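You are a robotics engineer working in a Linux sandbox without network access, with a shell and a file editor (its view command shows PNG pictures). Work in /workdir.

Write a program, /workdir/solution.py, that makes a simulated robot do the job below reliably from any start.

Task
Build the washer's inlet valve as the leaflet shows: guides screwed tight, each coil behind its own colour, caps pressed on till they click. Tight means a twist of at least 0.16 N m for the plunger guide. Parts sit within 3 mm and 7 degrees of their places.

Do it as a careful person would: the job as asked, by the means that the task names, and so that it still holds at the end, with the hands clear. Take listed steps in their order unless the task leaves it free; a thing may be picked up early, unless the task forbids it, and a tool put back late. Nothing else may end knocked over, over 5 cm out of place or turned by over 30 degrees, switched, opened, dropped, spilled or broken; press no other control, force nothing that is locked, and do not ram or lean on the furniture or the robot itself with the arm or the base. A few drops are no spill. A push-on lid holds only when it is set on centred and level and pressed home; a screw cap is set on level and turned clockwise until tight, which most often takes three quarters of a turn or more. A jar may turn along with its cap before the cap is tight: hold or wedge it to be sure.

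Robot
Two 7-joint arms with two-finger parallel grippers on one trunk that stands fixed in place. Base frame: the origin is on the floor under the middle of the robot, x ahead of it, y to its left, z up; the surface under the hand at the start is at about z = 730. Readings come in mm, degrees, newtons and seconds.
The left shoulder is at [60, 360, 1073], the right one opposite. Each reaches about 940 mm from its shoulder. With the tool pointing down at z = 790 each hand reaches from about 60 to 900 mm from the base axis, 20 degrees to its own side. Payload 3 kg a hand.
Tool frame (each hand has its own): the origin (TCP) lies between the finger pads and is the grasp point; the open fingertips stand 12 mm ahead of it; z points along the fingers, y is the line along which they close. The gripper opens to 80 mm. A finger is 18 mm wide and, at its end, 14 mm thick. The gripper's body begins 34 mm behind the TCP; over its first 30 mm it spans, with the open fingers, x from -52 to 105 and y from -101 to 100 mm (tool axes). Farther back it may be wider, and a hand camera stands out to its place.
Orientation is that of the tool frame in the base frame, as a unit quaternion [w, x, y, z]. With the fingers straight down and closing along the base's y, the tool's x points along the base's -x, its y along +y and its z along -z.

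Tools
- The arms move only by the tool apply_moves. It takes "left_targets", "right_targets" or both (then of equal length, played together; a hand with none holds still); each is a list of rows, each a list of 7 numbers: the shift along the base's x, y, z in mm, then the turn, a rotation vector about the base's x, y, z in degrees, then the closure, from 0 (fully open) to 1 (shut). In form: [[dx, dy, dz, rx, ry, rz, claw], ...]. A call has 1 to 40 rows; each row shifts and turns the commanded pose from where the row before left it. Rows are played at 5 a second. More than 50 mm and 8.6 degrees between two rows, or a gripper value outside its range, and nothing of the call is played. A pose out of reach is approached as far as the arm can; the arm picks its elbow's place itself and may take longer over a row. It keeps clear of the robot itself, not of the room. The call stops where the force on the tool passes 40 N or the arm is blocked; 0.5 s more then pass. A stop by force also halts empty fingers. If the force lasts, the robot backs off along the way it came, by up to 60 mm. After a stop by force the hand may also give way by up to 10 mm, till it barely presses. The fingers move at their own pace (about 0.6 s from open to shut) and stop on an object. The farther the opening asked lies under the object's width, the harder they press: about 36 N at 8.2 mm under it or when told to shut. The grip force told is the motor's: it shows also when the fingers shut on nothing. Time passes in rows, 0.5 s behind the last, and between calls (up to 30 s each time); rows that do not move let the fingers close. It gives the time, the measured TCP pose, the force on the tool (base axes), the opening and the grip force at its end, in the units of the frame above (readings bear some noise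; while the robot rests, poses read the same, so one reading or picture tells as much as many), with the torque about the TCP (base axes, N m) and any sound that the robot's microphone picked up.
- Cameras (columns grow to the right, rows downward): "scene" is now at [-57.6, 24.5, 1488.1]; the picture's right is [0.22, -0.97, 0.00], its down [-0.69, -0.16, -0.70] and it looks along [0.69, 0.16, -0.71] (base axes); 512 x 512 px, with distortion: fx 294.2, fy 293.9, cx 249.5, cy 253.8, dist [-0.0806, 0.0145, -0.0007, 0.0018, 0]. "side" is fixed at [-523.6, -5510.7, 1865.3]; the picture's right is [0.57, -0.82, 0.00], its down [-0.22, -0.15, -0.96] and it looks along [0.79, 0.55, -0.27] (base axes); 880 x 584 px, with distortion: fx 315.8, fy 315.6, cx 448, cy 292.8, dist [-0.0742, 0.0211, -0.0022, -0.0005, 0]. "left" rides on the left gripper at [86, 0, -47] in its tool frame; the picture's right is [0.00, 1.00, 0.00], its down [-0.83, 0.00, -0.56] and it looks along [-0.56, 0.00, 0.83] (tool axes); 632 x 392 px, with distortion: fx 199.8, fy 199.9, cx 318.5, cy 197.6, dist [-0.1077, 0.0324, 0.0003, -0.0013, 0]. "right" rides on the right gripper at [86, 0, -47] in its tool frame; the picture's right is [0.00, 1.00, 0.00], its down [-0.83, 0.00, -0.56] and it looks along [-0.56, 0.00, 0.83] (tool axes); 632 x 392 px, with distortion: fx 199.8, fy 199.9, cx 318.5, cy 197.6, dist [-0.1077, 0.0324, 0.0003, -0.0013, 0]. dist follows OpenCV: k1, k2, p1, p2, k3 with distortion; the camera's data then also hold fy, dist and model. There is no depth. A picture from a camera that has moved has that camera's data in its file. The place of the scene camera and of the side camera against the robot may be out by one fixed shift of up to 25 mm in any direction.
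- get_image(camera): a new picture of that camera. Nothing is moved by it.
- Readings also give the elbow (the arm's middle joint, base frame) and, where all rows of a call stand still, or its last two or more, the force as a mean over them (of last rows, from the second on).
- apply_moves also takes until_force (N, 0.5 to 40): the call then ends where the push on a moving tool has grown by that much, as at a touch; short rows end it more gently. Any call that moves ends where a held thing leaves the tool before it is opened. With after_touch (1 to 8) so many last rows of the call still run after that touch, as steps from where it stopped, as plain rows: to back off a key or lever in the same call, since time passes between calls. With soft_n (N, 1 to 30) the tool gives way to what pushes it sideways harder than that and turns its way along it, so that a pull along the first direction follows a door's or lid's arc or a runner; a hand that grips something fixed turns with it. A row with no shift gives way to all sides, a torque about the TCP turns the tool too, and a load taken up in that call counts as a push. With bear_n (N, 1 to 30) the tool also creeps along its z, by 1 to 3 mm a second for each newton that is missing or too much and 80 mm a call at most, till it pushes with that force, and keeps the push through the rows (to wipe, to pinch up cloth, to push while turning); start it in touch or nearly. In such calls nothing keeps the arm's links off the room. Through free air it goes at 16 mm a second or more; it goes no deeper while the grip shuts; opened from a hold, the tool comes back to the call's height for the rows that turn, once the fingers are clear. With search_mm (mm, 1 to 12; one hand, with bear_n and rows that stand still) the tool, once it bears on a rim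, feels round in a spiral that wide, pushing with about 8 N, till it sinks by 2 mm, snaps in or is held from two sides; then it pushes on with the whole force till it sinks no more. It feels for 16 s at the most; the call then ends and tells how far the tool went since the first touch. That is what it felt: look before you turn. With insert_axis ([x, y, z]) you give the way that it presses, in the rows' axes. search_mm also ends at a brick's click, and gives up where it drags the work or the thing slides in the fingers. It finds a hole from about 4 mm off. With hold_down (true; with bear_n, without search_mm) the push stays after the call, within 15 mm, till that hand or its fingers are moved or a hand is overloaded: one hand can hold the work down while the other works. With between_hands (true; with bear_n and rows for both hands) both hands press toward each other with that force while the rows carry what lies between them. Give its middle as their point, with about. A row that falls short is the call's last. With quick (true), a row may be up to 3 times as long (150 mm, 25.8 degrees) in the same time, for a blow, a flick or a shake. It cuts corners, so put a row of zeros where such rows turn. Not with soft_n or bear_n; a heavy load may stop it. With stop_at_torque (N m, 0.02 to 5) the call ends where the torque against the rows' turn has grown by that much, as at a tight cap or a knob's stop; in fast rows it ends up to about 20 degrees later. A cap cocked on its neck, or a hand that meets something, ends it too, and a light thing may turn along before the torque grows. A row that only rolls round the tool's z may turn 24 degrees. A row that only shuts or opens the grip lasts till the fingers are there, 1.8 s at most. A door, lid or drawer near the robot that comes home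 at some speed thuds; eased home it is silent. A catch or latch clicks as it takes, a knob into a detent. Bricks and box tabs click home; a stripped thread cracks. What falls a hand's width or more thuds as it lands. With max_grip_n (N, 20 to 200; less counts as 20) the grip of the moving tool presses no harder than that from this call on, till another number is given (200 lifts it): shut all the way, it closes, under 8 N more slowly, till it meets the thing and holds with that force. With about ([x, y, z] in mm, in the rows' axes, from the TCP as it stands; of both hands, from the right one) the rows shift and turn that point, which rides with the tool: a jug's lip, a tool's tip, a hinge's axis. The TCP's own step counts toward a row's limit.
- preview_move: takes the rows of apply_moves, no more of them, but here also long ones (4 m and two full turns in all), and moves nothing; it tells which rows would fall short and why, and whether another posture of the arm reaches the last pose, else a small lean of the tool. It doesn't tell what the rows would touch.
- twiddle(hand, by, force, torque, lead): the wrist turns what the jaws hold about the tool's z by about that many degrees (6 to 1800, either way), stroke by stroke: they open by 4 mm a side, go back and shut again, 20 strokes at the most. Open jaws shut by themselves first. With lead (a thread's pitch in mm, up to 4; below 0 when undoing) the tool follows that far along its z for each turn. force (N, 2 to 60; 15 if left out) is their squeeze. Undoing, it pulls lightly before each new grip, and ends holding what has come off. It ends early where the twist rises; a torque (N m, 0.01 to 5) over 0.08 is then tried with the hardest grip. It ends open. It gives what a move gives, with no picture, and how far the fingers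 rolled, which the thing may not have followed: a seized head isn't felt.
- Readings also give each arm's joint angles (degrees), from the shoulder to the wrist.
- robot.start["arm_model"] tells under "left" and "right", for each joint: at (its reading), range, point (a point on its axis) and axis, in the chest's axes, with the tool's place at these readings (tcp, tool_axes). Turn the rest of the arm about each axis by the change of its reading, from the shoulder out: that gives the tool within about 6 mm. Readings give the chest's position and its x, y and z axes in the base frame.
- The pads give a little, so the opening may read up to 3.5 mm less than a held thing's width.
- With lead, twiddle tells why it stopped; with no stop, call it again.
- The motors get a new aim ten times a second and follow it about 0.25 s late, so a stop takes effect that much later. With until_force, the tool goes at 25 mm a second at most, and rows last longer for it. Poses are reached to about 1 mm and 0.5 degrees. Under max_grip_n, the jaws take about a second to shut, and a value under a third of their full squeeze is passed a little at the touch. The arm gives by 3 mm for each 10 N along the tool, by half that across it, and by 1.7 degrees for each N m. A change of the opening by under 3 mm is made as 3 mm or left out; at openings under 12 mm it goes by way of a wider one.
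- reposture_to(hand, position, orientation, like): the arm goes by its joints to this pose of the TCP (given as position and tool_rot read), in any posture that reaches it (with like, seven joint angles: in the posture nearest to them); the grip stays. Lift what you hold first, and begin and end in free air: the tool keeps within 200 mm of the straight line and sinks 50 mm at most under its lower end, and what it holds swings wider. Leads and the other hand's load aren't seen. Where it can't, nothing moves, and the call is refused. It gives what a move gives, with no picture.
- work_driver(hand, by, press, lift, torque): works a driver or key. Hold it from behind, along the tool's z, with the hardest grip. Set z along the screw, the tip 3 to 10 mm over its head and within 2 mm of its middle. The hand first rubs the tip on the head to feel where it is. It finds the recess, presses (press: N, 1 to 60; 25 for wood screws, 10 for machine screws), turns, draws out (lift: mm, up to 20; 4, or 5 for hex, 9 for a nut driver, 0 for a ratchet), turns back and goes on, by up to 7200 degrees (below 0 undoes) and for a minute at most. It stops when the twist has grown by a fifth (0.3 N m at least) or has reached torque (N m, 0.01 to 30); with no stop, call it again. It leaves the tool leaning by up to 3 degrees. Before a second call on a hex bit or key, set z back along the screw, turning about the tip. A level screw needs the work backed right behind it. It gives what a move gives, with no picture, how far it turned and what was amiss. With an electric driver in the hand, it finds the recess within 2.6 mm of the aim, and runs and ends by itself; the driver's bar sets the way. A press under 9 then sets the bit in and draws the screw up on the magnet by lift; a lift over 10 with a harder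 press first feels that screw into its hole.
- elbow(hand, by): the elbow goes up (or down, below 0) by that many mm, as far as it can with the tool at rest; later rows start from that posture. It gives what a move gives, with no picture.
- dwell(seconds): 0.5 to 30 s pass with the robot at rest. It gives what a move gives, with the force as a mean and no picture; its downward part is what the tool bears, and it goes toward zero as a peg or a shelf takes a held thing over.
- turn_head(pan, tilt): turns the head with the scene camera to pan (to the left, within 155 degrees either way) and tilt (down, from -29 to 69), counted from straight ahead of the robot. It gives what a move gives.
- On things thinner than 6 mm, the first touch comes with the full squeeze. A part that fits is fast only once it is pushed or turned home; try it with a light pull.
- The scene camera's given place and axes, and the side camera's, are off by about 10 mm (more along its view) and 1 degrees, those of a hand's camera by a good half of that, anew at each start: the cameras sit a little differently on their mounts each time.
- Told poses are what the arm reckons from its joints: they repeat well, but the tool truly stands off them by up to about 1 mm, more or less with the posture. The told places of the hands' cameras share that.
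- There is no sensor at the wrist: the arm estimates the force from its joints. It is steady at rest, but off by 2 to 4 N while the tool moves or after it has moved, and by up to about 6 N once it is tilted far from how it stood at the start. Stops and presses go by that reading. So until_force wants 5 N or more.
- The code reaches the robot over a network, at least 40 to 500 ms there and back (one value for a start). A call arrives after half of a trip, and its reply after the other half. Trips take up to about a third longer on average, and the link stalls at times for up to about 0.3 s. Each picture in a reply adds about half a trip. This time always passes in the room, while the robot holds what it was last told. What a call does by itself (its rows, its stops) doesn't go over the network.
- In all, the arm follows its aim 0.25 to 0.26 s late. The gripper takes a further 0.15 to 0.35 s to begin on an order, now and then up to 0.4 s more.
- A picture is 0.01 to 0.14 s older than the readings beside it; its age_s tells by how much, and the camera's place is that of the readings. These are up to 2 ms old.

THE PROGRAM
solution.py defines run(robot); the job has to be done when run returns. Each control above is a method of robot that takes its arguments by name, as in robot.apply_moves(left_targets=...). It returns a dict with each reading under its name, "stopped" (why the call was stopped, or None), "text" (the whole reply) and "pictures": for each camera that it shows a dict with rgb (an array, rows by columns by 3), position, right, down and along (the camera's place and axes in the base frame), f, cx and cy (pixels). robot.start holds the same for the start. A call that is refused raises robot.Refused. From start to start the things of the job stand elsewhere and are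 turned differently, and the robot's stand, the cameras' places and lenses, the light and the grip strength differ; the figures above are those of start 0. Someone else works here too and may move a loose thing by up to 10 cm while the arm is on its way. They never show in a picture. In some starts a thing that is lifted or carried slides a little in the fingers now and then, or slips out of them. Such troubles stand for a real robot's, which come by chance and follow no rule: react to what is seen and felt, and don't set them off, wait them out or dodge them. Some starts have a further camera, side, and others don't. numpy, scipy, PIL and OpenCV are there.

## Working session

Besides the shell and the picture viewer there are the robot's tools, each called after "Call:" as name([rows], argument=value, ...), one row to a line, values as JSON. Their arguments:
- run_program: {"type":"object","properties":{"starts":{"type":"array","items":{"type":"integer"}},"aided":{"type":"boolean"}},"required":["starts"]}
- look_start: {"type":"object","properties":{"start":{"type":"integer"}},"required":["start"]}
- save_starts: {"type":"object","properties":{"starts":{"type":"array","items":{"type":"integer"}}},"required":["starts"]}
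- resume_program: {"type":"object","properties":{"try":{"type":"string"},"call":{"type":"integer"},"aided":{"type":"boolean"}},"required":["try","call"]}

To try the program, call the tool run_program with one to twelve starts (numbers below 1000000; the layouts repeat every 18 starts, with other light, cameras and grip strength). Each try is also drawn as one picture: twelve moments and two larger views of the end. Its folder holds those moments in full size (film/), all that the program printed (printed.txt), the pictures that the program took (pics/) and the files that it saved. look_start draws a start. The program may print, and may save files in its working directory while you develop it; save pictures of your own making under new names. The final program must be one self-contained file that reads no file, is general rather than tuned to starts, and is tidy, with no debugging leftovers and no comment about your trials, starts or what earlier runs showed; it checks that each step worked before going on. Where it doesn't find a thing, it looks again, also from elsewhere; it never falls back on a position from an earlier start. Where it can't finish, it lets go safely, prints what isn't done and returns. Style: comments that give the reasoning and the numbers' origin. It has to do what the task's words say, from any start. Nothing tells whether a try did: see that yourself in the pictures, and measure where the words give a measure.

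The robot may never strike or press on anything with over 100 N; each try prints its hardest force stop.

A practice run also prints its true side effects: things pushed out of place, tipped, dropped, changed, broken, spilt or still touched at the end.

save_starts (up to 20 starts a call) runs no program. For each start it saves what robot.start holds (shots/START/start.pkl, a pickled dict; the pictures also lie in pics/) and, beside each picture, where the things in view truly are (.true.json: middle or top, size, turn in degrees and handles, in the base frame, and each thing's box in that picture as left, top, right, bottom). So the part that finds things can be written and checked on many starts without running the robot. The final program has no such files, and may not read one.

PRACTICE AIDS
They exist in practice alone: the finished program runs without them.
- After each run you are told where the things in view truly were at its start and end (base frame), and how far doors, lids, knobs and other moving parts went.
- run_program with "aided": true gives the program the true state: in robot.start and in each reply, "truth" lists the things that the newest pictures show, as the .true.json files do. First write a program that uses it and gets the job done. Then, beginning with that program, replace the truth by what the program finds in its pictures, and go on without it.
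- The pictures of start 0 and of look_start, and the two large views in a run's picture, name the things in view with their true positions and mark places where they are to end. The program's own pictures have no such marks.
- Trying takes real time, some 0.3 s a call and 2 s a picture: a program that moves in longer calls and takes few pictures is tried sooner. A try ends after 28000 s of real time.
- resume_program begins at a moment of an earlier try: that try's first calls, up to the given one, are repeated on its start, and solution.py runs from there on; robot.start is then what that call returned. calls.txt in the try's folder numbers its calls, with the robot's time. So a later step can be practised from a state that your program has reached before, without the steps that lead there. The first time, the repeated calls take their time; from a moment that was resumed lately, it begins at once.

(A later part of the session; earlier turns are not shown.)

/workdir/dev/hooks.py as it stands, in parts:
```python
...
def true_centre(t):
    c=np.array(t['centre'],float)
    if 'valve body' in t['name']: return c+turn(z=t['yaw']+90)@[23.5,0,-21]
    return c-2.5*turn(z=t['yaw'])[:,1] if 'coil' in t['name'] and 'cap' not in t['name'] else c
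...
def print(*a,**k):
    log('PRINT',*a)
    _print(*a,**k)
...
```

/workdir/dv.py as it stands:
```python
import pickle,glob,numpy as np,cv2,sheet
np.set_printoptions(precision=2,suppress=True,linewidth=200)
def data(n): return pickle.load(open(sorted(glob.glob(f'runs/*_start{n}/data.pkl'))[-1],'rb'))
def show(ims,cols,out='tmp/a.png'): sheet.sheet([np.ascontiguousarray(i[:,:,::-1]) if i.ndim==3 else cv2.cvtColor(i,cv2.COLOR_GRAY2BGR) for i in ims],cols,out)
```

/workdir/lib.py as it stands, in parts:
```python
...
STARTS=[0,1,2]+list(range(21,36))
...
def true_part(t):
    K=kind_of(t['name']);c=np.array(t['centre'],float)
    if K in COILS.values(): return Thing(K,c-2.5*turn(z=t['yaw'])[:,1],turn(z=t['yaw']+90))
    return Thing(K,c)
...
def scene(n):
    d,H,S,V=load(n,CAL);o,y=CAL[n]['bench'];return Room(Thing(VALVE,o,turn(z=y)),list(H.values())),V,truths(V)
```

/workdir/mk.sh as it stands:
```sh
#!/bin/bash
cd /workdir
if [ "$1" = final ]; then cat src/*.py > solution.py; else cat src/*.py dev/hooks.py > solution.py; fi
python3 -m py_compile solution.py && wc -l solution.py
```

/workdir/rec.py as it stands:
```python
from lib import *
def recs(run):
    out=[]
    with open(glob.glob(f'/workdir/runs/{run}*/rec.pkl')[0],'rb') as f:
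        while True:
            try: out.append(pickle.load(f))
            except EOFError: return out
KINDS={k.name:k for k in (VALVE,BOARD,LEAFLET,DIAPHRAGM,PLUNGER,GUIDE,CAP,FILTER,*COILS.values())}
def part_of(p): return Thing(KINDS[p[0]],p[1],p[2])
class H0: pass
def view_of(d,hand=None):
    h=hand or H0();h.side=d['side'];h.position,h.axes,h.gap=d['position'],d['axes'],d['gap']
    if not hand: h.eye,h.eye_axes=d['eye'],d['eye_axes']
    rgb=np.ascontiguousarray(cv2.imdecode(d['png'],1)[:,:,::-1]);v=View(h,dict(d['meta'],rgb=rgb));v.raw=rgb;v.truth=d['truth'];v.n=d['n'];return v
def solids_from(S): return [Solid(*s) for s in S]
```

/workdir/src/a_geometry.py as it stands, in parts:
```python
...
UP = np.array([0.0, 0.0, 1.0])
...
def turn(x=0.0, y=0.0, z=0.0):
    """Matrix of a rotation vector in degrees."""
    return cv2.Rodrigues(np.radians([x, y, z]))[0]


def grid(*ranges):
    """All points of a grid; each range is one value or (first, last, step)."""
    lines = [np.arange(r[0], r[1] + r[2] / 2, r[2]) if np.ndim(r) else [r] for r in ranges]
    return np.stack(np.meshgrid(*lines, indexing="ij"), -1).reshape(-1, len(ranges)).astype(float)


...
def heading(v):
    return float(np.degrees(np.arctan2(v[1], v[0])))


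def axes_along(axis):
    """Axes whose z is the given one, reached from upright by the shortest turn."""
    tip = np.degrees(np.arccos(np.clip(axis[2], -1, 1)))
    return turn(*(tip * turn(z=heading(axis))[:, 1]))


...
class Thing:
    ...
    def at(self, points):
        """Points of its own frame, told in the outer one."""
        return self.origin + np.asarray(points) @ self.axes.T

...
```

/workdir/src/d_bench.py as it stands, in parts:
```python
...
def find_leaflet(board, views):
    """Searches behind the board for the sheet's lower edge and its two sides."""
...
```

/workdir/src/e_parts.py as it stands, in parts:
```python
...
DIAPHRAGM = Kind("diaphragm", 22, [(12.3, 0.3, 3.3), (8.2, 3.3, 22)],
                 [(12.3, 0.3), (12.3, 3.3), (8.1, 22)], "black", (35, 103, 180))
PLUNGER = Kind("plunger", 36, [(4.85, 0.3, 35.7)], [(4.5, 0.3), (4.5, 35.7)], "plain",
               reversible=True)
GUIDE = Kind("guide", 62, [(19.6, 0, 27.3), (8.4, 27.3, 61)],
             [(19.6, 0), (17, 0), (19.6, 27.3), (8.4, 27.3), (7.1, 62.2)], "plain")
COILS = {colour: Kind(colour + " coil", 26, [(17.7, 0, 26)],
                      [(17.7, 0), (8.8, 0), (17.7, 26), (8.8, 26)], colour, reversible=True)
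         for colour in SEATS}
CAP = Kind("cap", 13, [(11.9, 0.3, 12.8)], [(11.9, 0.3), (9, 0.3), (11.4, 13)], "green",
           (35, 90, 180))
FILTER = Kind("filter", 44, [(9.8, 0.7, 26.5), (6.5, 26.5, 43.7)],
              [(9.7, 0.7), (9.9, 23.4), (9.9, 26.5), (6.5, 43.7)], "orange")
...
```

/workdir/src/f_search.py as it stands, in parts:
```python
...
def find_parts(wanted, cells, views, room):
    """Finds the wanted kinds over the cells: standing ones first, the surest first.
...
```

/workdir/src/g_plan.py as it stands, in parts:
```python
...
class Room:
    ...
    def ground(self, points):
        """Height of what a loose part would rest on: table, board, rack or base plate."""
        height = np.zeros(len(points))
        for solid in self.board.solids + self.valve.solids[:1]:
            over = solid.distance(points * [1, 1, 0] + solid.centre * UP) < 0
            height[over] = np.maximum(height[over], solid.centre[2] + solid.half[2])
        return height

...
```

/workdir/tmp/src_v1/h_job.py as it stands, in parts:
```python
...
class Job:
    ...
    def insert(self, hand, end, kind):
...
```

```bash
cd /workdir && python3 - <<'EOF'
from rec import *
R=recs('017')
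seen=set()
for r in R:
    for v in r['views']:
        for t in v['truth']:
            if 'valve' in t['name']:
                k=(t['name'],tuple(t['centre']),t['yaw'])
                if k not in seen: seen.add(k);print(r['n'],t)
EOF
cat > tmp/det.py <<'EOF'
import sys;sys.path.insert(0,'.')
from lib import *
sub=eval(sys.argv[1]);OUT={}
for n in list(map(int,sys.argv[2:])) or STARTS:
    R,V,T=scene(n);V=[V[i] for i in sub]+[V[i+11] for i in sub];t0=time.time();b=R.board;loc=lambda p:((p-b.origin)@b.axes).round()
    R.leaflet=L=find_leaflet(b,V);t2=time.time()
    cells=b.at(grid((-268,280,3),(-650,650,3),0));cells[:,2]=R.ground(cells)
    F=find_parts([DIAPHRAGM,PLUNGER,GUIDE,CAP]*3+[FILTER,*COILS.values()],cells,V,R);t3=time.time()
    s=f'{n} leaflet {loc(L.origin)[:2]} {L.yaw:.1f} t {t2-t0:.0f} {t3-t2:.0f} '
    sc={};P=[]
    for t in T:
        p=true_part(t);m=[f for f in F if f.kind is p.kind and np.linalg.norm(f.origin-p.origin)<6]
        if not m:
            s+=f'\n   MISS {t["name"]} {loc(p.origin)} {t["tilt"]} {t["yaw"]}';P.append((p.kind.name,p.origin,axes_along(turn(z=t['yaw'])@turn(y=t['tilt'])@UP)));continue
        f=m[0];F.remove(f);err=np.linalg.norm(f.origin-p.origin);sc.setdefault(p.kind.name[-4:],[]).append(f.score)
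        P.append((p.kind.name,f.origin,p.axes if 'coil' in p.kind.name else f.axes))
        if err>2 or abs(t['tilt']-f.tilt)>6: s+=f'\n   {t["name"]} err {f.origin-p.origin} tilt {t["tilt"]} {f.tilt:.0f} yaw {t["yaw"]} {heading(f.axis):.0f} sc {f.score:.2f}'
    for f in F: s+=f'\n   FALSE {f.kind.name} {loc(f.origin)} {f.tilt:.0f} {f.score:.2f}'
    print(s,' '.join(f'{k} {min(v):.2f}' for k,v in sorted(sc.items())),flush=True)
EOF
(python3 tmp/det.py "[0,1,5,6,7,8,9,10]" 0 1 2 21 22 23 24 25 26 > tmp/o1 & python3 tmp/det.py "[0,1,5,6,7,8,9,10]" 27 28 29 30 31 32 33 34 35 > tmp/o2; wait); cat tmp/o1 tmp/o2
```

```text
293 {'name': 'valve body', 'centre': [719.0, -18.0, 761.0], 'size': [200.0, 140.0, 42.0], 'yaw': -94.0, 'tilt': 0, 'foot_top_z': [740.0, 782.0]}
293 {'name': 'valve kit board', 'centre': [670.0, -20.0, 741.0], 'size': [660.0, 340.0, 22.0], 'yaw': -90.0, 'tilt': 0, 'foot_top_z': [730.0, 752.0]}
449 {'name': 'valve body', 'centre': [719.0, -19.0, 761.0], 'size': [200.0, 140.0, 42.0], 'yaw': -94.0, 'tilt': 0, 'foot_top_z': [740.0, 782.0]}
0 leaflet [172.  29.] -13.5 t 4 25  cap 0.75 coil 0.74 lter 0.54 nger 0.51 ragm 0.71 uide 0.53
1 leaflet [151. -10.] -4.5 t 4 10 
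   MISS plunger [-237.  -56.   18.] 0 173.0
   FALSE plunger [-84. -61.  12.] 87 0.45 cap 0.72 coil 0.75 lter 0.61 nger 0.58 ragm 0.66 uide 0.67
2 leaflet [161.  74.] -4.0 t 4 34  cap 0.76 coil 0.75 lter 0.52 nger 0.52 ragm 0.56 uide 0.61
21 leaflet [163.  21.] 9.0 t 4 13  cap 0.73 coil 0.75 lter 0.60 nger 0.57 ragm 0.71 uide 0.57
22 leaflet [156. -63.] 3.4 t 4 40  cap 0.73 coil 0.75 lter 0.49 nger 0.53 ragm 0.54 uide 0.51
23 leaflet [167.   9.] 5.6 t 4 13  cap 0.74 coil 0.74 lter 0.62 nger 0.61 ragm 0.66 uide 0.53
24 leaflet [155.  54.] 2.0 t 4 7  cap 0.73 coil 0.74 lter 0.60 nger 0.64 ragm 0.56 uide 0.67
25 leaflet [163.  20.] -4.1 t 4 15 
   MISS plunger [-228.  309.   18.] 0 154.0
   FALSE plunger [-100.  255.    4.] 92 0.45 cap 0.74 coil 0.76 lter 0.58 nger 0.65 ragm 0.70 uide 0.58
26 leaflet [152.  64.] -2.1 t 4 22  cap 0.74 coil 0.76 lter 0.51 nger 0.53 ragm 0.68 uide 0.64
27 leaflet [146. -81.] -2.5 t 4 22 
   MISS plunger [119.  48.  -5.] 90 -92.0
   FALSE plunger [-241.    4.    4.] 90 0.35 cap 0.73 coil 0.74 lter 0.51 nger 0.61 ragm 0.74 uide 0.55
28 leaflet [164. -49.] 7.0 t 4 10 
   MISS plunger [125. -72.  -5.] 90 58.0
   FALSE plunger [-145.  604.   -5.] 90 0.36 cap 0.70 coil 0.71 lter 0.56 nger 0.49 ragm 0.68 uide 0.66
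29 leaflet [145. -20.] -0.5 t 4 13  cap 0.73 coil 0.75 lter 0.57 nger 0.60 ragm 0.66 uide 0.57
30 leaflet [148. -44.] 4.0 t 4 6  cap 0.73 coil 0.74 lter 0.64 nger 0.55 ragm 0.66 uide 0.62
31 leaflet [156.  82.] 3.9 t 4 12  cap 0.73 coil 0.74 lter 0.56 nger 0.58 ragm 0.71 uide 0.52
32 leaflet [152.   0.] 1.9 t 4 26  cap 0.71 coil 0.73 lter 0.60 nger 0.51 ragm 0.60 uide 0.56
33 leaflet [136.  36.] -1.0 t 4 25  cap 0.72 coil 0.73 lter 0.67 nger 0.56 ragm 0.58 uide 0.51
34 leaflet [134.  26.] -4.0 t 4 14  cap 0.73 coil 0.76 lter 0.64 nger 0.56 ragm 0.74 uide 0.54
35 leaflet [173. -18.] -7.0 t 5 10  cap 0.72 coil 0.74 lter 0.64 nger 0.45 ragm 0.75 uide 0.66
```

```bash
cd /workdir && sed -i 's/\[23.5,0,-21\]/[26,0,-21]/' dev/hooks.py && ./mk.sh
```

```text
1607 solution.py
```

Call:
run_program(starts=[36,37,43,48], aided=true)

```text
start 36: the program ran to its end; ended at 1296 s after 591 calls; force stops 0; side effects: none; picture: runs/020_start36/film.png
truly, at the start (base frame, mm): diaphragm middle [579.0, 151.0, 751.0], turned -98.0 degrees; plunger middle [809.0, 179.0, 758.0], turned 85.0 degrees; red coil middle [733.0, -135.0, 753.0], turned -90.0 degrees; diaphragm middle [822.0, 235.0, 751.0], turned -23.0 degrees; plunger middle [618.0, 49.0, 758.0], turned -148.0 degrees; blue coil middle [585.0, -33.0, 753.0], turned -135.0 degrees; diaphragm middle [808.0, 368.0, 751.0], turned -174.0 degrees; plunger middle [667.0, 480.0, 735.0], turned -1.0 degrees; yellow coil middle [738.0, -50.0, 753.0], turned -90.0 degrees; inlet filter middle [507.0, 96.0, 762.0], turned -33.0 degrees; plunger guide middle [749.0, 288.0, 760.0], turned 79.0 degrees; coil cap middle [645.0, -30.0, 746.0], turned -90.0 degrees; plunger guide middle [755.0, 380.0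, 771.0], turned -90.0 degrees; coil cap middle [645.0, -92.0, 746.0], turned -90.0 degrees; plunger guide middle [659.0, 399.0, 760.0], turned -178.0 degrees; coil cap middle [645.0, -154.0, 746.0], turned -90.0 degrees
truly, at the end (base frame, mm): red coil middle [736.0, 194.0, 810.0], turned -90.0 degrees; blue coil middle [736.0, 131.0, 810.0], turned -89.0 degrees; yellow coil middle [739.0, 67.0, 810.0], turned -95.0 degrees; inlet filter middle [677.0, 129.0, 776.0], turned -22.0 degrees; plunger guide middle [734.0, 130.0, 801.0], turned -52.0 degrees; coil cap middle [733.0, 194.0, 830.0], turned -75.0 degrees; plunger guide middle [733.0, 194.0, 801.0], turned -83.0 degrees; coil cap middle [734.0, 130.0, 830.0], turned -74.0 degrees; plunger guide middle [736.0, 67.0, 801.0], turned -105.0 degrees; coil cap middle [736.0, 67.0, 830.0], turned -74.0 degrees
plunger at the yellow seat: the plunger isn't where it was

start 37: the program ran to its end; ended at 1266 s after 593 calls; force stops 0; side effects: none; picture: runs/020_start37/film.png
truly, at the start (base frame, mm): diaphragm middle [529.0, 283.0, 741.0], turned -36.0 degrees; plunger middle [888.0, 361.0, 758.0], turned 54.0 degrees; red coil middle [783.0, -185.0, 753.0], turned -90.0 degrees; diaphragm middle [749.0, 333.0, 751.0], turned -96.0 degrees; plunger middle [722.0, 233.0, 758.0], turned -109.0 degrees; blue coil middle [633.0, -109.0, 753.0], turned -142.0 degrees; diaphragm middle [861.0, 268.0, 751.0], turned 82.0 degrees; plunger middle [554.0, 24.0, 758.0], turned 173.0 degrees; yellow coil middle [788.0, -100.0, 753.0], turned -90.0 degrees; inlet filter middle [578.0, 80.0, 762.0], turned 133.0 degrees; plunger guide middle [790.0, 250.0, 771.0], turned -90.0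 degrees; coil cap middle [712.0, -94.0, 746.0], turned 76.0 degrees; plunger guide middle [805.0, 330.0, 771.0], turned -90.0 degrees; coil cap middle [695.0, -142.0, 746.0], turned -90.0 degrees; plunger guide middle [690.0, 365.0, 771.0], turned -90.0 degrees; coil cap middle [712.0, -184.0, 746.0], turned 76.0 degrees
truly, at the end (base frame, mm): red coil middle [784.0, 144.0, 810.0], turned -92.0 degrees; blue coil middle [783.0, 81.0, 810.0], turned -92.0 degrees; yellow coil middle [781.0, 17.0, 810.0], turned -90.0 degrees; inlet filter middle [722.0, 81.0, 778.0], turned 178.0 degrees; plunger guide middle [782.0, 145.0, 801.0], turned -91.0 degrees; coil cap middle [782.0, 145.0, 830.0], turned 91.0 degrees; plunger guide middle [780.0, 81.0, 801.0], turned -101.0 degrees; coil cap middle [780.0, 81.0, 830.0], turned -76.0 degrees; plunger guide middle [779.0, 17.0, 801.0], turned -106.0 degrees; coil cap middle [779.0, 17.0, 830.0], turned 76.0 degrees
blue coil at the blue seat: the left hand was stopped on its way

start 43: the program ran to its end; ended at 1836 s after 923 calls; force stops 0; side effects: valve filter on the floor; picture: runs/020_start43/film.png
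truly, at the start (base frame, mm): diaphragm middle [336.0, -133.0, 741.0], turned -79.0 degrees; plunger middle [396.0, -161.0, 758.0], turned 41.0 degrees; red coil middle [582.0, -335.0, 753.0], turned -90.0 degrees; diaphragm middle [508.0, 66.0, 751.0], turned 86.0 degrees; plunger middle [557.0, 189.0, 758.0], turned 107.0 degrees; blue coil middle [412.0, -240.0, 753.0], turned -90.0 degrees; diaphragm middle [355.0, 63.0, 751.0], turned -13.0 degrees; plunger middle [363.0, 239.0, 758.0], turned 154.0 degrees; yellow coil middle [587.0, -250.0, 753.0], turned -90.0 degrees; inlet filter middle [352.0, -289.0, 762.0], turned 59.0 degrees; plunger guide middle [590.0, 100.0, 771.0], turned -90.0 degrees; coil cap middle [495.0, -230.0, 746.0], turned -90.0 degrees; plunger guide middle [605.0, 180.0, 771.0], turned -90.0 degrees; coil cap middle [495.0, -292.0, 746.0], turned -90.0 degrees; plunger guide middle [479.0, 193.0, 760.0], turned -17.0 degrees; coil cap middle [479.0, -350.0, 746.0], turned 50.0 degrees
truly, at the end (base frame, mm): red coil middle [597.0, -5.0, 810.0], turned -93.0 degrees; blue coil middle [595.0, -70.0, 810.0], turned -91.0 degrees; yellow coil middle [593.0, -133.0, 810.0], turned -92.0 degrees; plunger guide middle [594.0, -5.0, 801.0], turned -92.0 degrees; coil cap middle [594.0, -5.0, 830.0], turned -75.0 degrees; plunger guide middle [593.0, -69.0, 801.0], turned -106.0 degrees; coil cap middle [593.0, -69.0, 830.0], turned -90.0 degrees; plunger guide middle [592.0, -133.0, 801.0], turned 63.0 degrees; coil cap middle [592.0, -133.0, 830.0], turned 66.0 degrees
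plunger at the blue seat: the plunger at the blue seat didn't go in
plunger at the blue seat: the plunger at the blue seat didn't go in
filter at the inlet: the filter at the inlet didn't go in
filter at the inlet: no filter is in sight
filter at the inlet: no filter is in sight
filter at the inlet: no filter is in sight

start 48: the program ran to its end; ended at 1162 s after 554 calls; force stops 0; side effects: none; picture: runs/020_start48/film.png
truly, at the start (base frame, mm): diaphragm middle [559.0, 20.0, 751.0], turned -49.0 degrees; plunger middle [769.0, 296.0, 758.0], turned 49.0 degrees; red coil middle [733.0, -285.0, 753.0], turned -90.0 degrees; diaphragm middle [542.0, -68.0, 751.0], turned -136.0 degrees; plunger middle [593.0, -77.0, 758.0], turned 4.0 degrees; blue coil middle [563.0, -190.0, 753.0], turned -90.0 degrees; diaphragm middle [577.0, 277.0, 751.0], turned 79.0 degrees; plunger middle [793.0, 137.0, 758.0], turned 36.0 degrees; yellow coil middle [724.0, -213.0, 753.0], turned -128.0 degrees; inlet filter middle [784.0, -237.0, 762.0], turned -86.0 degrees; plunger guide middle [740.0, 150.0, 771.0], turned -90.0 degrees; coil cap middle [645.0, -180.0, 746.0], turned -90.0 degrees; plunger guide middle [755.0, 230.0, 771.0], turned -90.0 degrees; coil cap middle [645.0, -242.0, 746.0], turned -90.0 degrees; plunger guide middle [640.0, 265.0, 771.0], turned -90.0 degrees; coil cap middle [639.0, -284.0, 746.0], turned -176.0 degrees
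truly, at the end (base frame, mm): plunger middle [735.0, -82.0, 799.0], turned -143.0 degrees; red coil middle [739.0, 46.0, 810.0], turned -91.0 degrees; diaphragm middle [737.0, -18.0, 781.0], turned -129.0 degrees; blue coil middle [738.0, -18.0, 810.0], turned -90.0 degrees; diaphragm middle [736.0, -82.0, 781.0], turned 72.0 degrees; yellow coil middle [739.0, -82.0, 810.0], turned -88.0 degrees; inlet filter middle [678.0, -18.0, 776.0], turned -86.0 degrees; plunger guide middle [737.0, 46.0, 801.0], turned -92.0 degrees; coil cap middle [737.0, 46.0, 830.0], turned -74.0 degrees; plunger guide middle [736.0, -18.0, 801.0], turned -93.0 degrees; coil cap middle [736.0, -18.0, 830.0], turned -108.0 degrees; plunger guide middle [736.0, -82.0, 801.0], turned -107.0 degrees; coil cap middle [736.0, -82.0, 830.0], turned -156.0 degrees
guide at the yellow seat: the right hand didn't arrive
```

```bash
cd /workdir; cut -c1-190 runs/020_start48/log.txt | sed 's/locate_valve valve body/LV/' | grep -v "in_hand-take"
```

```text
[34 62s]   LV v4 sc 0.81 moved [-0. -0. -0.] -0.0 
[34 62s] search 16 fitted 0 views 16 7s valve [740.7 -20.4 739.8] -0.05 leaflet [147.1 -41.4  -7. ] 5.0
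[37 82s] plan diaphragm [-182.    39.8   10.7] 2s left [-30.   0.] -> [-30.   0.] lv 11 c 12.0 skew 0 play 14 q [  4 -40 -19 157 -14  62  -4]
[39 88s]   take diaphragm v1 sc 0.81 moved [0.8 0.2 0. ] 0.0 err [ 0.5 -0.2 -0.5] tilt 0/0 head -90/-49
[45 96s]   in_hand-carry diaphragm v1 sc 0.57 moved [-1.7 -0.  -0. ] 4.6 err [ 1.7 -0.4 -0.9] tilt 4/0 head -90/-48
[45 96s]   LV v1 sc 0.73 moved [-0.3  0.6  0.3] -0.0 
[50 102s]   LV v1 sc 0.74 moved [-0.1  0.1  0.1] 0.0 
[50 102s]   gauge diaphragm v1 sc 0.58 moved [-0.  -0.  -0.3] 0.4 err [ 0.4  0.3 -0.4] tilt 0/0 head -90/-49
[52 102s] plan diaphragm [-199.   -48.2   10.7] 1s left [-45.   0.] -> [-30.   0.] lv 11 c 12.0 skew 0 play 14 q [23 51  2 79 -2 45 -4]
[54 107s]   take diaphragm v1 sc 0.74 moved [ 0.9 -0.4  0. ] 0.0 err [ 0.6 -0.8 -0.5] tilt 0/0 head -90/-136
[60 115s]   in_hand-carry diaphragm v1 sc 0.57 moved [-1.9  0.   0.7] 0.9 err [ 3.1 -1.6 -1.8] tilt 1/0 head -75/-122
[60 115s]   LV v1 sc 0.73 moved [ 0.3 -0.2 -0.2] 0.0 
[64 120s]   in_hand-carry diaphragm v1 sc 0.66 moved [-2.  -0.   0.5] 0.0 err [ 3.9 -2.2 -1.9] tilt 1/1 head -74/-121
[64 120s]   LV v1 sc 0.73 moved [ 0.  -0.1 -0.2] 0.0 
[66 124s]    l apply {'until_force': 10} z 800.8 gap 16.0 F [0.4, 1.9, -0.4] M [-0.29, -0.01, -0.04] STOP  4 the force on the tool changed by as much as was asked 
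[67 125s]    l apply {'until_force': 10} z 800.9 gap 16.0 F [0.5, 1.5, -0.1] M [-0.24, 0.03, 0.02] STOP  3 the force on the tool changed by as much as was asked 
[68 133s]    l apply {'bear_n': 8, 'search_mm': 4, 'insert_axis': [0, 0, -1]} z 794.0 gap 16.0 F [1.9, -1.5, 1.0] M [0.1, 0.03, 0.04] STOP  5 it sank and bears again, or is held from two sid
[73 138s]   LV v1 sc 0.73 moved [-0.1 -0.2  0.2] 0.0 
[73 138s]   gauge diaphragm v1 sc 0.64 moved [0.2 0.4 0.3] 1.0 err [-0.2 -0.8  0.2] tilt 1/0 head -90/-129
[75 138s] plan diaphragm [-164.2  297.    10.7] 1s left [-15. -12.] -> [-30. -12.] lv 14 c 9.5 skew 0 play 14 q [27 63  3 55 -3 62  0]
[77 143s]   take diaphragm v1 sc 0.74 moved [ 1.2 -0.2  0. ] 0.0 err [ 1.  -0.4 -0.5] tilt 0/0 head -90/79
[83 153s]   in_hand-carry diaphragm v1 sc 0.61 moved [-1.4  0.   0.1] 0.9 err [ 2.3 -1.2 -0.2] tilt 1/0 head -105/65
[83 153s]   LV v1 sc 0.74 moved [ 0.1  0.3 -0.5] -0.1 
[87 158s]   in_hand-carry diaphragm v1 sc 0.60 moved [ 0.7 -0.  -1.3] 6.1 err [ 2.1 -0.7 -0.9] tilt 6/6 head -105/65
[87 158s]   LV v1 sc 0.72 moved [ 0.2  0.  -0.5] -0.1 
[89 161s]    l apply {'until_force': 10} z 802.1 gap 15.7 F [-0.3, 1.0, -0.5] M [-0.17, -0.13, -0.04] STOP  4 the force on the tool changed by as much as was asked 
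[90 162s]    l apply {'until_force': 10} z 801.9 gap 15.7 F [0.1, 0.1, 0.1] M [-0.08, -0.1, -0.04] STOP  3 the force on the tool changed by as much as was asked 
[91 165s]    l apply {'bear_n': 8, 'search_mm': 4, 'insert_axis': [0, 0, -1]} z 795.7 gap 15.7 F [0.3, 0.7, -1.4] M [-0.17, -0.05, 0.06] STOP  5 it sank and bears again, or is held from two 
[96 170s]   LV v1 sc 0.76 moved [-0.2 -0.1 -0.6] 0.1 
[96 170s]   gauge diaphragm v1 sc 0.61 moved [0.  0.  0.5] 0.5 err [ 0.6  0.  -0.3] tilt 1/0 head -90/66
[98 170s] plan plunger [ 52.  157.   17.7] 0s left [-15.   0.] -> [-15.   0.] lv 11 c 19.0 skew 0 play 14 q [31 62  3 62 -5 43  5]
[100 174s]   take plunger v1 sc 0.56 moved [-0.3  0.4  0. ] 0.0 err [-0.5  0.1 -0.5] tilt 0/0 head -90/36
[106 182s]   in_hand-carry plunger v1 sc 0.54 moved [-0.7  0.  -1.3] 1.0 err [0.4 0.4 0.7] tilt 1/0 head -90/36
[106 182s]   LV v1 sc 0.78 moved [-0.1  0.2 -0. ] 0.0 
[110 187s]   in_hand-carry plunger v1 sc 0.53 moved [-3.3  0.   2.6] 3.5 err [ 3.8 -0.4 -1.6] tilt 3/2 head -90/36
[110 187s]   LV v1 sc 0.78 moved [-0.1 -0.  -0. ] 0.0 
[115 193s]   LV v1 sc 0.79 moved [-0.2  0.1 -0.1] -0.0 
[115 193s]   gauge plunger v1 sc 0.60 moved [0.  0.1 0.4] 0.2 err [-0.7  0.4  0.1] tilt 0/0 head -90/35
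[117 193s] plan plunger [-148.2  -57.4   17.7] 1s left [-45.   0.] -> [-30.   0.] lv 11 c 19.0 skew 0 play 14 q [24 48  1 82 -2 45 11]
[119 196s]   take plunger v1 sc 0.74 moved [1.  0.3 0. ] 0.0 err [ 0.5 -0.4 -0.5] tilt 0/0 head -90/4
[125 205s]   in_hand-carry plunger v1 sc 0.57 moved [-0.1  0.  -1. ] 1.5 err [ 0.5 -0.6  1. ] tilt 2/0 head -75/20
[125 205s]   LV v1 sc 0.71 moved [ 0.2 -0.1  0.1] 0.0 
[130 211s]   LV v1 sc 0.76 moved [ 0.3 -0.1 -0.2] 0.0 
[130 211s]   gauge plunger v1 sc 0.59 moved [0.1 0.2 1. ] 0.4 err [-1.2  0.2  0.5] tilt 0/0 head -90/19
[132 211s] plan plunger [ 28.3 316.2  17.7] 1s left [15. 12.] -> [-180.   12.] lv 15 c 16.0 skew 0 play 14 q [26 54  5 72 -5 48  2]
[134 216s]   take plunger v1 sc 0.53 moved [-0.1  0.6  0. ] 0.0 err [ 0.1  0.4 -0.5] tilt 0/0 head -90/49
[140 229s]   in_hand-carry plunger v1 sc 0.58 moved [ 4.1 -0.  -2.2] 3.6 err [3.1 0.1 3.6] tilt 4/1 head 75/-146
[140 229s]   LV v1 sc 0.81 moved [0.7 0.5 0.7] 0.0 
[144 234s]   in_hand-carry plunger v1 sc 0.59 moved [ 1.7 -0.  -1. ] 4.2 err [2.9 0.  3.6] tilt 4/0 head 75/-146
[144 234s]   LV v1 sc 0.81 moved [-0.   0.   0.7] 0.1 
[147 254s]    l apply {'bear_n': 8, 'search_mm': 4, 'insert_axis': [0, 0, -1]} z 811.3 gap 9.3 F [3.4, 0.4, 8.6] M [-0.2, -0.08, 0.06]  ['the left tool went since the first touch: [-1.9, -0.
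[152 259s]   LV v1 sc 0.82 moved [0.3 0.  1. ] -0.1 
[152 259s]   gauge plunger v1 sc 0.62 moved [ 0.  -0.5  2.1] 0.1 err [1.6 0.1 2.9] tilt 0/0 head -90/-142
[157 276s]   LV v2 sc 0.80 moved [-0.8 -1.3  0.2] 0.1 
[157 276s]   gauge plunger v2 sc 0.43 moved [-0.5 -0.2  0. ] 0.2 err [ 0.3 -0.9  0. ] tilt 0/0 head -90/-142
[160 283s] plan guide [ -0.9 170.2  31. ] 1s left [-15.   0.] -> [-15.   0.] lv 23 c 19.0 skew 0 play 14 q [-21 -39   5 158   4  60 -19]
[162 289s]   take guide v1 sc 0.55 moved [0.1 0.2 0. ] 0.0 err [ 0.  -0.  -0.2] tilt 0/0 head -90/-90
[168 297s]   in_hand-carry guide v1 sc 0.55 moved [-0.6  0.  -0.2] 0.9 err [ 1.1  0.3 -0.5] tilt 1/0 head -90/-90
[168 297s]   LV v1 sc 0.80 moved [-0.   0.3  0.2] -0.1 
[173 304s]   LV v1 sc 0.78 moved [-0.9  1.   0.2] 0.4 
[173 304s]   gauge guide v1 sc 0.52 moved [0.1 0.1 3.7] 0.1 err [-0.5 -0.4  0.7] tilt 0/0 head -90/-91
[174 304s] stroke left [48.  0.] [-192.    0.] 1s
[198 394s]   LV v1 sc 0.79 moved [0.2 2.4 1.1] 0.0 
[198 394s]   gauge guide v1 sc 0.66 moved [-0.1 -0.2 -1.8] 0.3 err [0.6 0.8 2.1] tilt 0/0 head -90/-76
[199 394s] stroke left [48.  0.] [-192.    0.] 0s
[208 433s]    l apply {'stop_at_torque': 0.3} z 825.3 gap 16.3 F [1.4, 0.9, -0.3] M [-0.15, 0.23, 0.05] STOP  12 the torque grew by the amount asked 
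[211 435s]   LV v1 sc 0.76 moved [-0.8 -1.3  0.2] 0.0 
[211 435s]   gauge guide v1 sc 0.50 moved [ 0.1  0.1 -2.5] 0.7 err [-0.1 -0.3  0.5] tilt 1/0 head -90/-77
[212 435s] stroke left [-40.   0.] [-104.    0.] 1s
[217 445s]    l apply {'stop_at_torque': 0.22} z 804.5 gap 39.0 F [0.4, 1.0, -1.2] M [-0.1, 0.01, -0.11] STOP  3 the torque grew by the amount asked 
[221 450s]   LV v1 sc 0.74 moved [-0.1 -0.2  0. ] -0.1 
[221 450s]   gauge guide v1 sc 0.48 moved [ 0.3  0.2 -2.7] 0.6 err [ 0.1 -0.4  0.1] tilt 1/0 head -90/-91
[223 450s] plan guide [ 14.1 250.2  31. ] 0s left [-15.   0.] -> [-15.   0.] lv 23 c 19.0 skew 0 play 14 q [  6  54  27  73 -26  59 -19]
[225 453s]   take guide v1 sc 0.46 moved [-0.1 -0.1  0. ] 0.0 err [-0.1 -0.3 -0.2] tilt 0/0 head -90/-90
[231 462s]   in_hand-carry guide v1 sc 0.54 moved [-0.3  0.  -0.2] 1.1 err [ 0.9  0.1 -0.4] tilt 1/0 head -90/-90
[231 462s]   LV v1 sc 0.78 moved [ 0.1  0.3 -0.1] -0.0 
[236 470s]   LV v1 sc 0.77 moved [-0.7  0.6  0. ] 0.3 
[236 470s]   gauge guide v1 sc 0.49 moved [0.1 0.1 3.9] 0.4 err [-0.2  0.4  0.7] tilt 0/0 head -89/-93
[237 470s] stroke left [48.  0.] [-192.    0.] 1s
[261 566s]   LV v1 sc 0.72 moved [0.1 0.2 0.4] -0.1 
[261 566s]   gauge guide v1 sc 0.56 moved [ 0.2  0.  -2.4] 0.4 err [-0.1  0.5  0.8] tilt 0/0 head -89/-80
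[262 566s] stroke left [-40.   0.] [-104.    0.] 1s
[267 577s]    l apply {'stop_at_torque': 0.22} z 804.7 gap 38.7 F [-1.3, -1.0, -0.1] M [-0.03, -0.25, 0.0] STOP  3 the torque grew by the amount asked 
[271 581s]   LV v1 sc 0.76 moved [-0.2 -0.1  0.3] 0.1 
[271 581s]   gauge guide v1 sc 0.48 moved [ 0.4  0.  -2.8] 0.7 err [-0.1  0.4  0.3] tilt 1/0 head -89/-92
[273 581s] plan guide [-101.  285.   31.] 1s left [-15. -12.] -> [-30. -12.] lv 23 c 19.5 skew 0 play 14 q [ 15  61  24  60 -24  64 -16]
[275 586s]   take guide v1 sc 0.54 moved [ 0.  -0.1  0. ] 0.0 err [-0.1 -0.3 -0.2] tilt 0/0 head -90/-90
[281 596s]   in_hand-carry guide v1 sc 0.60 moved [ 0.   0.  -0.8] 0.5 err [-0.4  0.4  0.9] tilt 1/0 head -105/-106
[281 596s]   LV v1 sc 0.81 moved [-0.2 -0.1 -0.3] 0.0 
[286 604s]   LV v1 sc 0.82 moved [ 0.1  0.  -0.2] -0.1 
[286 604s]   gauge guide v1 sc 0.55 moved [0.  0.  3.9] 0.4 err [-0.8  0.4  0.5] tilt 0/0 head -89/-106
[288 611s] stroke right [192.   0.] [-48.   0.] 1s
[301 670s]    r apply {'stop_at_torque': 0.3} z 827.9 gap 16.6 F [2.2, 1.9, 0.3] M [-0.37, 0.23, 0.1] STOP  27 the torque grew by the amount asked 
[304 672s]   LV v1 sc 0.79 moved [-0.3 -0.1  0.3] 0.0 err [ 0.1 -0.2  0.1] tilt 0/0 head -89/-89
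[304 672s]   gauge guide v1 sc 0.48 moved [ 0.1 -0.1  0. ] 0.4 err [-0.1 -0.8  1.1] tilt 0/0 head -89/-68
[305 672s] stroke right [192.   0.] [-48.   0.] 1s
[321 734s]   LV v1 sc 0.79 moved [-0.5 -0.6  0.1] -0.4 err [-0.4 -0.4 -0.1] tilt 0/0 head -90/-90
[321 734s]   gauge guide v1 sc 0.51 moved [ 0.3 -0.  -2.2] 0.4 err [ 0.2 -0.4  0.7] tilt 0/0 head -90/-92
[322 734s] stroke right [104.   0.] [40.  0.] 1s
[324 741s] PRINT guide at the yellow seat: the right hand didn't arrive
[352 788s]   LV v4 sc 0.80 moved [-0.2  0.4  0.1] -0.1 err [-0.5 -0.  -0.1] tilt 0/0 head -90/-90
[352 788s] search 7 fitted 9 views 12 2s valve [737.5 -18.  739.9] 0.25 leaflet [147.2 -43.1  -7. ] 5.0
[353 788s] stroke right [192.   0.] [-48.   0.] 1s
[361 815s]   LV v1 sc 0.80 moved [-0.2 -0.1  0.3] -0.1 err [ 0.3 -0.1  0.2] tilt 0/0 head -90/-90
[361 815s]   gauge guide v1 sc 0.48 moved [ 0.1 -0.2 -2.3] 0.2 err [ 0.5 -0.3  0.9] tilt 0/0 head -90/-96
[362 815s] stroke right [104.   0.] [40.  0.] 1s
[367 828s]    r apply {'stop_at_torque': 0.22} z 804.7 gap 38.4 F [3.1, -0.2, -1.7] M [-0.18, 0.33, -0.12] STOP  4 the torque grew by the amount asked 
[371 833s]   LV v1 sc 0.73 moved [ 0.1 -0.8  0.5] -0.2 err [ 0.3 -0.9  0.3] tilt 0/0 head -90/-90
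[371 833s]   gauge guide v1 sc 0.56 moved [ 0.3  0.2 -2.4] 0.5 err [ 0.5 -0.8  0.9] tilt 0/0 head -90/-106
[377 848s]   inspect red coil v3 sc 0.73 moved [-0.2 -0.1  0. ] 0.0 err [-0.1 -1.  -0.2] tilt 0/0 head -90/-90
[377 848s]   terminals 1 err [-0.1 -1.  -0.2] tilt 0/0 head -89/-90
[379 848s] plan red coil [ -11.2 -265.7   13. ] 0s right [ 1. -6.] -> [-0.1 -6. ] lv 6 c 19.5 skew 0 play 14 q [ -31   47   40  106  -43   44 -143]
[381 856s]   take red coil v1 sc 0.77 moved [1.  0.4 0. ] 0.0 err [ 0.9 -0.6 -0.2] tilt 0/0 head -89/-90
[387 866s]   in_hand-carry red coil v1 sc 0.78 moved [ 1.6 -0.  -1.5] 0.4 err [-0.7 -0.4  1.4] tilt 0/0 head -90/-91
[387 866s]   LV v1 sc 0.79 moved [-0.   0.4  0.2] 0.2 err [ 0.3 -0.5  0.1] tilt 0/0 head -90/-90
[391 872s]   in_hand-carry red coil v1 sc 0.79 moved [ 1.5  0.  -1.4] 0.4 err [-0.7 -0.6  1. ] tilt 0/0 head -90/-91
[391 872s]   LV v1 sc 0.77 moved [-0.2  0.2  0.1] 0.1 err [ 0.1 -0.4 -0. ] tilt 0/0 head -90/-90
[399 888s]   LV v2 sc 0.79 moved [0.1 0.1 0.2] 0.1 err [ 0.2 -0.3  0. ] tilt 0/0 head -90/-90
[399 888s]   gauge red coil v2 sc 0.71 moved [-0.4  0.3  0.7] 0.8 err [ 0.1 -0.   0.7] tilt 1/0 head -90/-91
[399 888s]   terminals -1 err [ 0.1 -0.   0.7] tilt 0/0 head -91/-91
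[405 907s]   inspect blue coil v3 sc 0.74 moved [-0.1 -0.1  0. ] 0.0 err [ 0.  -0.9 -0.2] tilt 0/0 head -90/-90
[405 907s]   terminals 0 err [ 0.  -0.9 -0.2] tilt 0/0 head -90/-90
[407 907s] plan blue coil [-181.1 -170.6   13. ] 0s right [0. 0.] -> [0.2 0. ] lv 10 c 15.5 skew 0 play 14 q [ -31   30   44  137  -47   28 -135]
[409 915s]   take blue coil v1 sc 0.79 moved [1.1 0.2 0. ] 0.0 err [ 1.2 -0.7 -0.2] tilt 0/0 head -90/-90
[415 924s]   in_hand-carry blue coil v1 sc 0.79 moved [ 1.5  0.  -1.5] 0.4 err [-0.2 -0.3  1.7] tilt 0/0 head -89/-90
[415 924s]   LV v1 sc 0.76 moved [-0.2 -0.   0. ] -0.0 err [ 0.  -0.3 -0.2] tilt 0/0 head -90/-90
[423 940s]   LV v2 sc 0.78 moved [ 0.1 -0.5  0.3] -0.3 err [ 0.1 -0.8  0.1] tilt 0/0 head -90/-90
[423 940s]   gauge blue coil v2 sc 0.63 moved [-0.5  0.4  0.7] 0.2 err [ 0.1 -0.5  0.9] tilt 0/0 head -90/-90
[423 940s]   terminals 1 err [ 0.1 -0.5  0.9] tilt 0/0 head -89/-90
[429 959s]   inspect yellow coil v3 sc 0.74 moved [ 0.  -0.1  0. ] 0.0 err [-0.5 -0.6 -0.2] tilt 0/0 head -90/-128
[429 959s]   terminals -38 err [-0.5 -0.6 -0.2] tilt 0/0 head -128/-128
[431 959s] plan yellow coil [ -19.1 -191.7   13. ] 0s right [-38.   0.] -> [-0.1  0. ] lv 10 c 15.5 skew 0 play 14 q [ -26   48   42  106  -45   44 -142]
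[433 968s]   take yellow coil v1 sc 0.70 moved [ 0.6 -0.2  0. ] 0.0 err [ 0.1 -0.8 -0.2] tilt 0/0 head -128/-128
[439 977s]   in_hand-carry yellow coil v1 sc 0.76 moved [ 1.2  0.  -1.6] 0.6 err [-0.5 -0.9  1.1] tilt 1/0 head -91/-90
[439 977s]   LV v1 sc 0.82 moved [-0.2  0.3 -0.1] 0.1 err [-0.1 -0.6 -0.3] tilt 0/0 head -90/-90
[441 981s]    r apply {'until_force': 10} z 822.1 gap 35.8 F [1.1, 1.5, 0.8] M [-0.18, 0.33, 0.06] STOP  11 the force on the tool changed by as much as was asked 
[444 984s]   in_hand-carry yellow coil v1 sc 0.75 moved [ 1.3  0.  -1.5] 0.8 err [-0.7 -0.7  1.2] tilt 1/1 head -90/-89
[444 984s]   LV v1 sc 0.80 moved [-0.8 -0.7  0.1] -0.3 err [ 0.2 -1.3 -0.1] tilt 0/0 head -90/-90
[452 1000s]   LV v2 sc 0.77 moved [0.4 0.1 0.3] -0.1 err [ 0.6 -1.2  0.1] tilt 0/0 head -90/-90
[452 1000s]   gauge yellow coil v2 sc 0.63 moved [-0.   0.6  0.8] 1.0 err [ 0.6 -0.5  0.9] tilt 1/0 head -90/-89
[452 1000s]   terminals 3 err [ 0.6 -0.5  0.9] tilt 0/0 head -87/-89
[454 1000s] plan cap [ -96.3 -160.5    6.2] 1s right [15. -6.] -> [30. -6.] lv 6 c 10.5 skew 0 play 14 q [ -11   50   42   90  -38   55 -148]
[456 1008s]   take cap v1 sc 0.76 moved [ 1.1 -0.2  0. ] 0.0 err [ 0.4 -1.   0. ] tilt 0/0 head -90/-90
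[462 1017s]   in_hand-carry cap v1 sc 0.51 moved [-1.3  0.  -0.1] 1.6 err [1.5 0.2 0.1] tilt 2/0 head -75/-75
[462 1017s]   LV v1 sc 0.71 moved [-0.3  0.2 -0.5] 0.1 err [ 0.3 -1.  -0.6] tilt 0/0 head -90/-90
[467 1023s]   LV v1 sc 0.74 moved [-0.1 -0.2 -0.3] 0.0 err [ 0.2 -1.2 -0.5] tilt 0/0 head -90/-90
[467 1023s]   gauge cap v1 sc 0.70 moved [0.  0.1 1.5] 1.3 err [-0.5 -1.1  0.5] tilt 1/0 head -90/-74
[468 1023s] stroke right [80.  0.] [80.  0.] 0s
[471 1033s]    r apply {'until_force': 28} z 848.6 gap 0.0 F [0.9, -1.8, 2.5] M [0.12, 0.3, 0.01] STOP  23 the force on the tool changed by as much as was asked ['heard: snap']
[473 1034s]   LV v1 sc 0.77 moved [ 0.2 -0.1  0.3] -0.0 err [ 0.4 -1.3  0.1] tilt 0/0 head -90/-90
[473 1034s]   gauge cap v1 sc 0.66 moved [0.1 0.  0. ] 2.1 err [-0.2 -1.2  0.6] tilt 2/0 head -90/-74
[475 1034s] plan cap [ -95.8 -222.5    6.2] 0s right [45.  0.] -> [30.  0.] lv 6 c 11.5 skew 0 play 14 q [ 21  62  20  52 -19  69 -43]
[477 1039s]   take cap v1 sc 0.71 moved [0.2 0.3 0. ] 0.0 err [ 0.  -0.4  0. ] tilt 0/0 head -90/-90
[483 1048s]   in_hand-carry cap v1 sc 0.52 moved [-1.3 -0.   0. ] 2.0 err [ 2.3  0.8 -1.1] tilt 2/0 head -105/-105
[483 1048s]   LV v1 sc 0.79 moved [-0.   0.4 -0.1] 0.0 err [ 0.3 -0.8 -0.3] tilt 0/0 head -90/-90
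[487 1053s]   in_hand-carry cap v1 sc 0.52 moved [-0.2  0.  -0.1] 4.9 err [ 1.4  0.1 -0.2] tilt 5/7 head -105/-105
[487 1053s]   LV v1 sc 0.80 moved [0.  0.3 0.1] 0.0 err [ 0.4 -0.5 -0.1] tilt 0/0 head -90/-90
[492 1059s]   LV v1 sc 0.80 moved [-0.2 -0.5 -0.3] -0.1 err [ 0.2 -1.1 -0.5] tilt 0/0 head -90/-90
[492 1059s]   gauge cap v1 sc 0.66 moved [0.1 0.  1.8] 1.7 err [-0.7 -1.   0.8] tilt 2/0 head -90/-108
[493 1059s] stroke right [72.  0.] [72.  0.] 1s
[496 1069s]    r apply {'until_force': 28} z 848.6 gap 0.0 F [2.2, 0.7, 3.3] M [-0.14, 0.57, 0.0] STOP  22 the force on the tool changed by as much as was asked ['heard: snap']
[498 1071s]   LV v1 sc 0.76 moved [0.2 0.2 0.1] -0.1 err [ 0.4 -0.8 -0.1] tilt 0/0 head -90/-90
[498 1071s]   gauge cap v1 sc 0.53 moved [-0.1  0.  -0.4] 1.1 err [ 0.3 -0.8  0. ] tilt 1/0 head -90/-108
[500 1071s] plan cap [-101.6 -264.5    6.2] 0s right [0. 0.] -> [15.  0.] lv 6 c 11.5 skew 0 play 14 q [ 14  52  18  70 -17  61 -37]
[502 1076s]   take cap v1 sc 0.77 moved [0.5 0.1 0. ] 0.0 err [ 0.5 -0.7  0. ] tilt 0/0 head -90/-176
[508 1084s]   in_hand-carry cap v1 sc 0.54 moved [-2.  -0.   0.5] 1.7 err [ 3.2  0.7 -0.8] tilt 2/0 head -75/-161
[508 1084s]   LV v1 sc 0.80 moved [0.  0.  0.2] 0.1 err [ 0.4 -0.8  0. ] tilt 0/0 head -90/-90
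[510 1088s]    r apply {'until_force': 10} z 846.4 gap 23.0 F [1.8, -0.1, 0.2] M [-0.03, 0.49, -0.11] STOP  3 the force on the tool changed by as much as was asked 
[513 1090s]   in_hand-carry cap v1 sc 0.55 moved [-0.4  0.  -0.3] 1.0 err [ 3.5  0.2 -1.9] tilt 1/1 head -75/-161
[513 1090s]   LV v1 sc 0.80 moved [-0.1  0.1  0.1] -0.1 err [ 0.3 -0.8 -0. ] tilt 0/0 head -90/-90
[516 1100s]    r apply {'bear_n': 8, 'search_mm': 4, 'insert_axis': [0, 0, -1]} z 838.9 gap 23.0 F [-0.4, 0.3, 0.7] M [-0.37, 0.13, -0.04] STOP  5 it sank and bears again, or is held from tw
[521 1104s]   LV v1 sc 0.81 moved [ 0. -0.  0.] -0.0 err [ 0.3 -0.8 -0.2] tilt 0/0 head -90/-90
[521 1104s]   gauge cap v1 sc 0.61 moved [ 0.1 -0.1  1. ] 1.1 err [-0.  -0.9  0.3] tilt 1/0 head -90/-156
[522 1104s] stroke right [72.  0.] [72.  0.] 0s
[525 1114s]    r apply {'until_force': 28} z 848.3 gap 0.0 F [1.4, -0.4, 2.0] M [-0.03, 0.32, 0.1] STOP  21 the force on the tool changed by as much as was asked ['heard: snap']
[527 1115s]   LV v1 sc 0.76 moved [-0.1 -0.3  0. ] 0.0 err [ 0.2 -1.1 -0.1] tilt 0/0 head -90/-90
[527 1115s]   gauge cap v1 sc 0.58 moved [ 0.2 -0.  -0.6] 1.3 err [-0.  -1.1 -0.2] tilt 1/0 head -90/-156
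[529 1115s] plan filter [  43.1 -217.4   21.3] 1s right [15.  0.] -> [15.  0.] lv 22 c 12.0 skew 0 play 14 q [  9  46  18  80 -16  57 -42]
[531 1120s]   take filter v1 sc 0.71 moved [0.8 0.3 0. ] 0.0 err [ 0.5 -0.4 -0.9] tilt 0/0 head -90/-86
[537 1129s]   in_hand-carry filter v1 sc 0.53 moved [-1.  -0.  -1.3] 4.8 err [ 1.9 -0.6 -0. ] tilt 5/1 head -90/-86
[537 1129s]   LV v1 sc 0.74 moved [ 0.5  0.3 -0.1] 0.1 err [ 0.7 -0.8 -0.3] tilt 0/0 head -90/-90
[539 1132s]    r apply {'until_force': 10} z 823.7 gap 12.2 F [1.0, 0.7, -0.1] M [-0.14, 0.33, 0.0] STOP  4 the force on the tool changed by as much as was asked 
[540 1134s]    r apply {'until_force': 10} z 823.6 gap 12.2 F [2.4, 1.4, 0.9] M [-0.27, 0.25, 0.01] STOP  3 the force on the tool changed by as much as was asked 
[542 1135s]   in_hand-carry filter v1 sc 0.51 moved [ 3.2 -0.  -1.3] 11.0 err [ 0.2 -0.7  1. ] tilt 11/12 head 15/-86
[542 1135s]   LV v1 sc 0.75 moved [ 0.  -0.   0.2] -0.1 err [ 0.7 -0.8 -0. ] tilt 0/0 head -90/-90
[544 1140s]    r apply {'until_force': 10} z 801.3 gap 12.2 F [1.4, 0.7, 0.5] M [-0.3, 0.25, 0.03] STOP  9 the force on the tool changed by as much as was asked 
[546 1150s]    r apply {'bear_n': 8, 'search_mm': 4, 'insert_axis': [0, 0, -1]} z 796.7 gap 12.2 F [3.5, 0.2, 0.7] M [-0.11, 0.15, 0.11] STOP  5 it sank and bears again, or is held from two 
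[551 1154s]   LV v1 sc 0.77 moved [-0.2  0.1 -0. ] 0.1 err [ 0.6 -0.7 -0.2] tilt 0/0 head -90/-90
[551 1154s]   gauge filter v1 sc 0.47 moved [ 0.  -0.2 -0.1] 0.6 err [ 0.6 -0.6 -0.3] tilt 1/0 head -90/-86
[554 1162s] end
```

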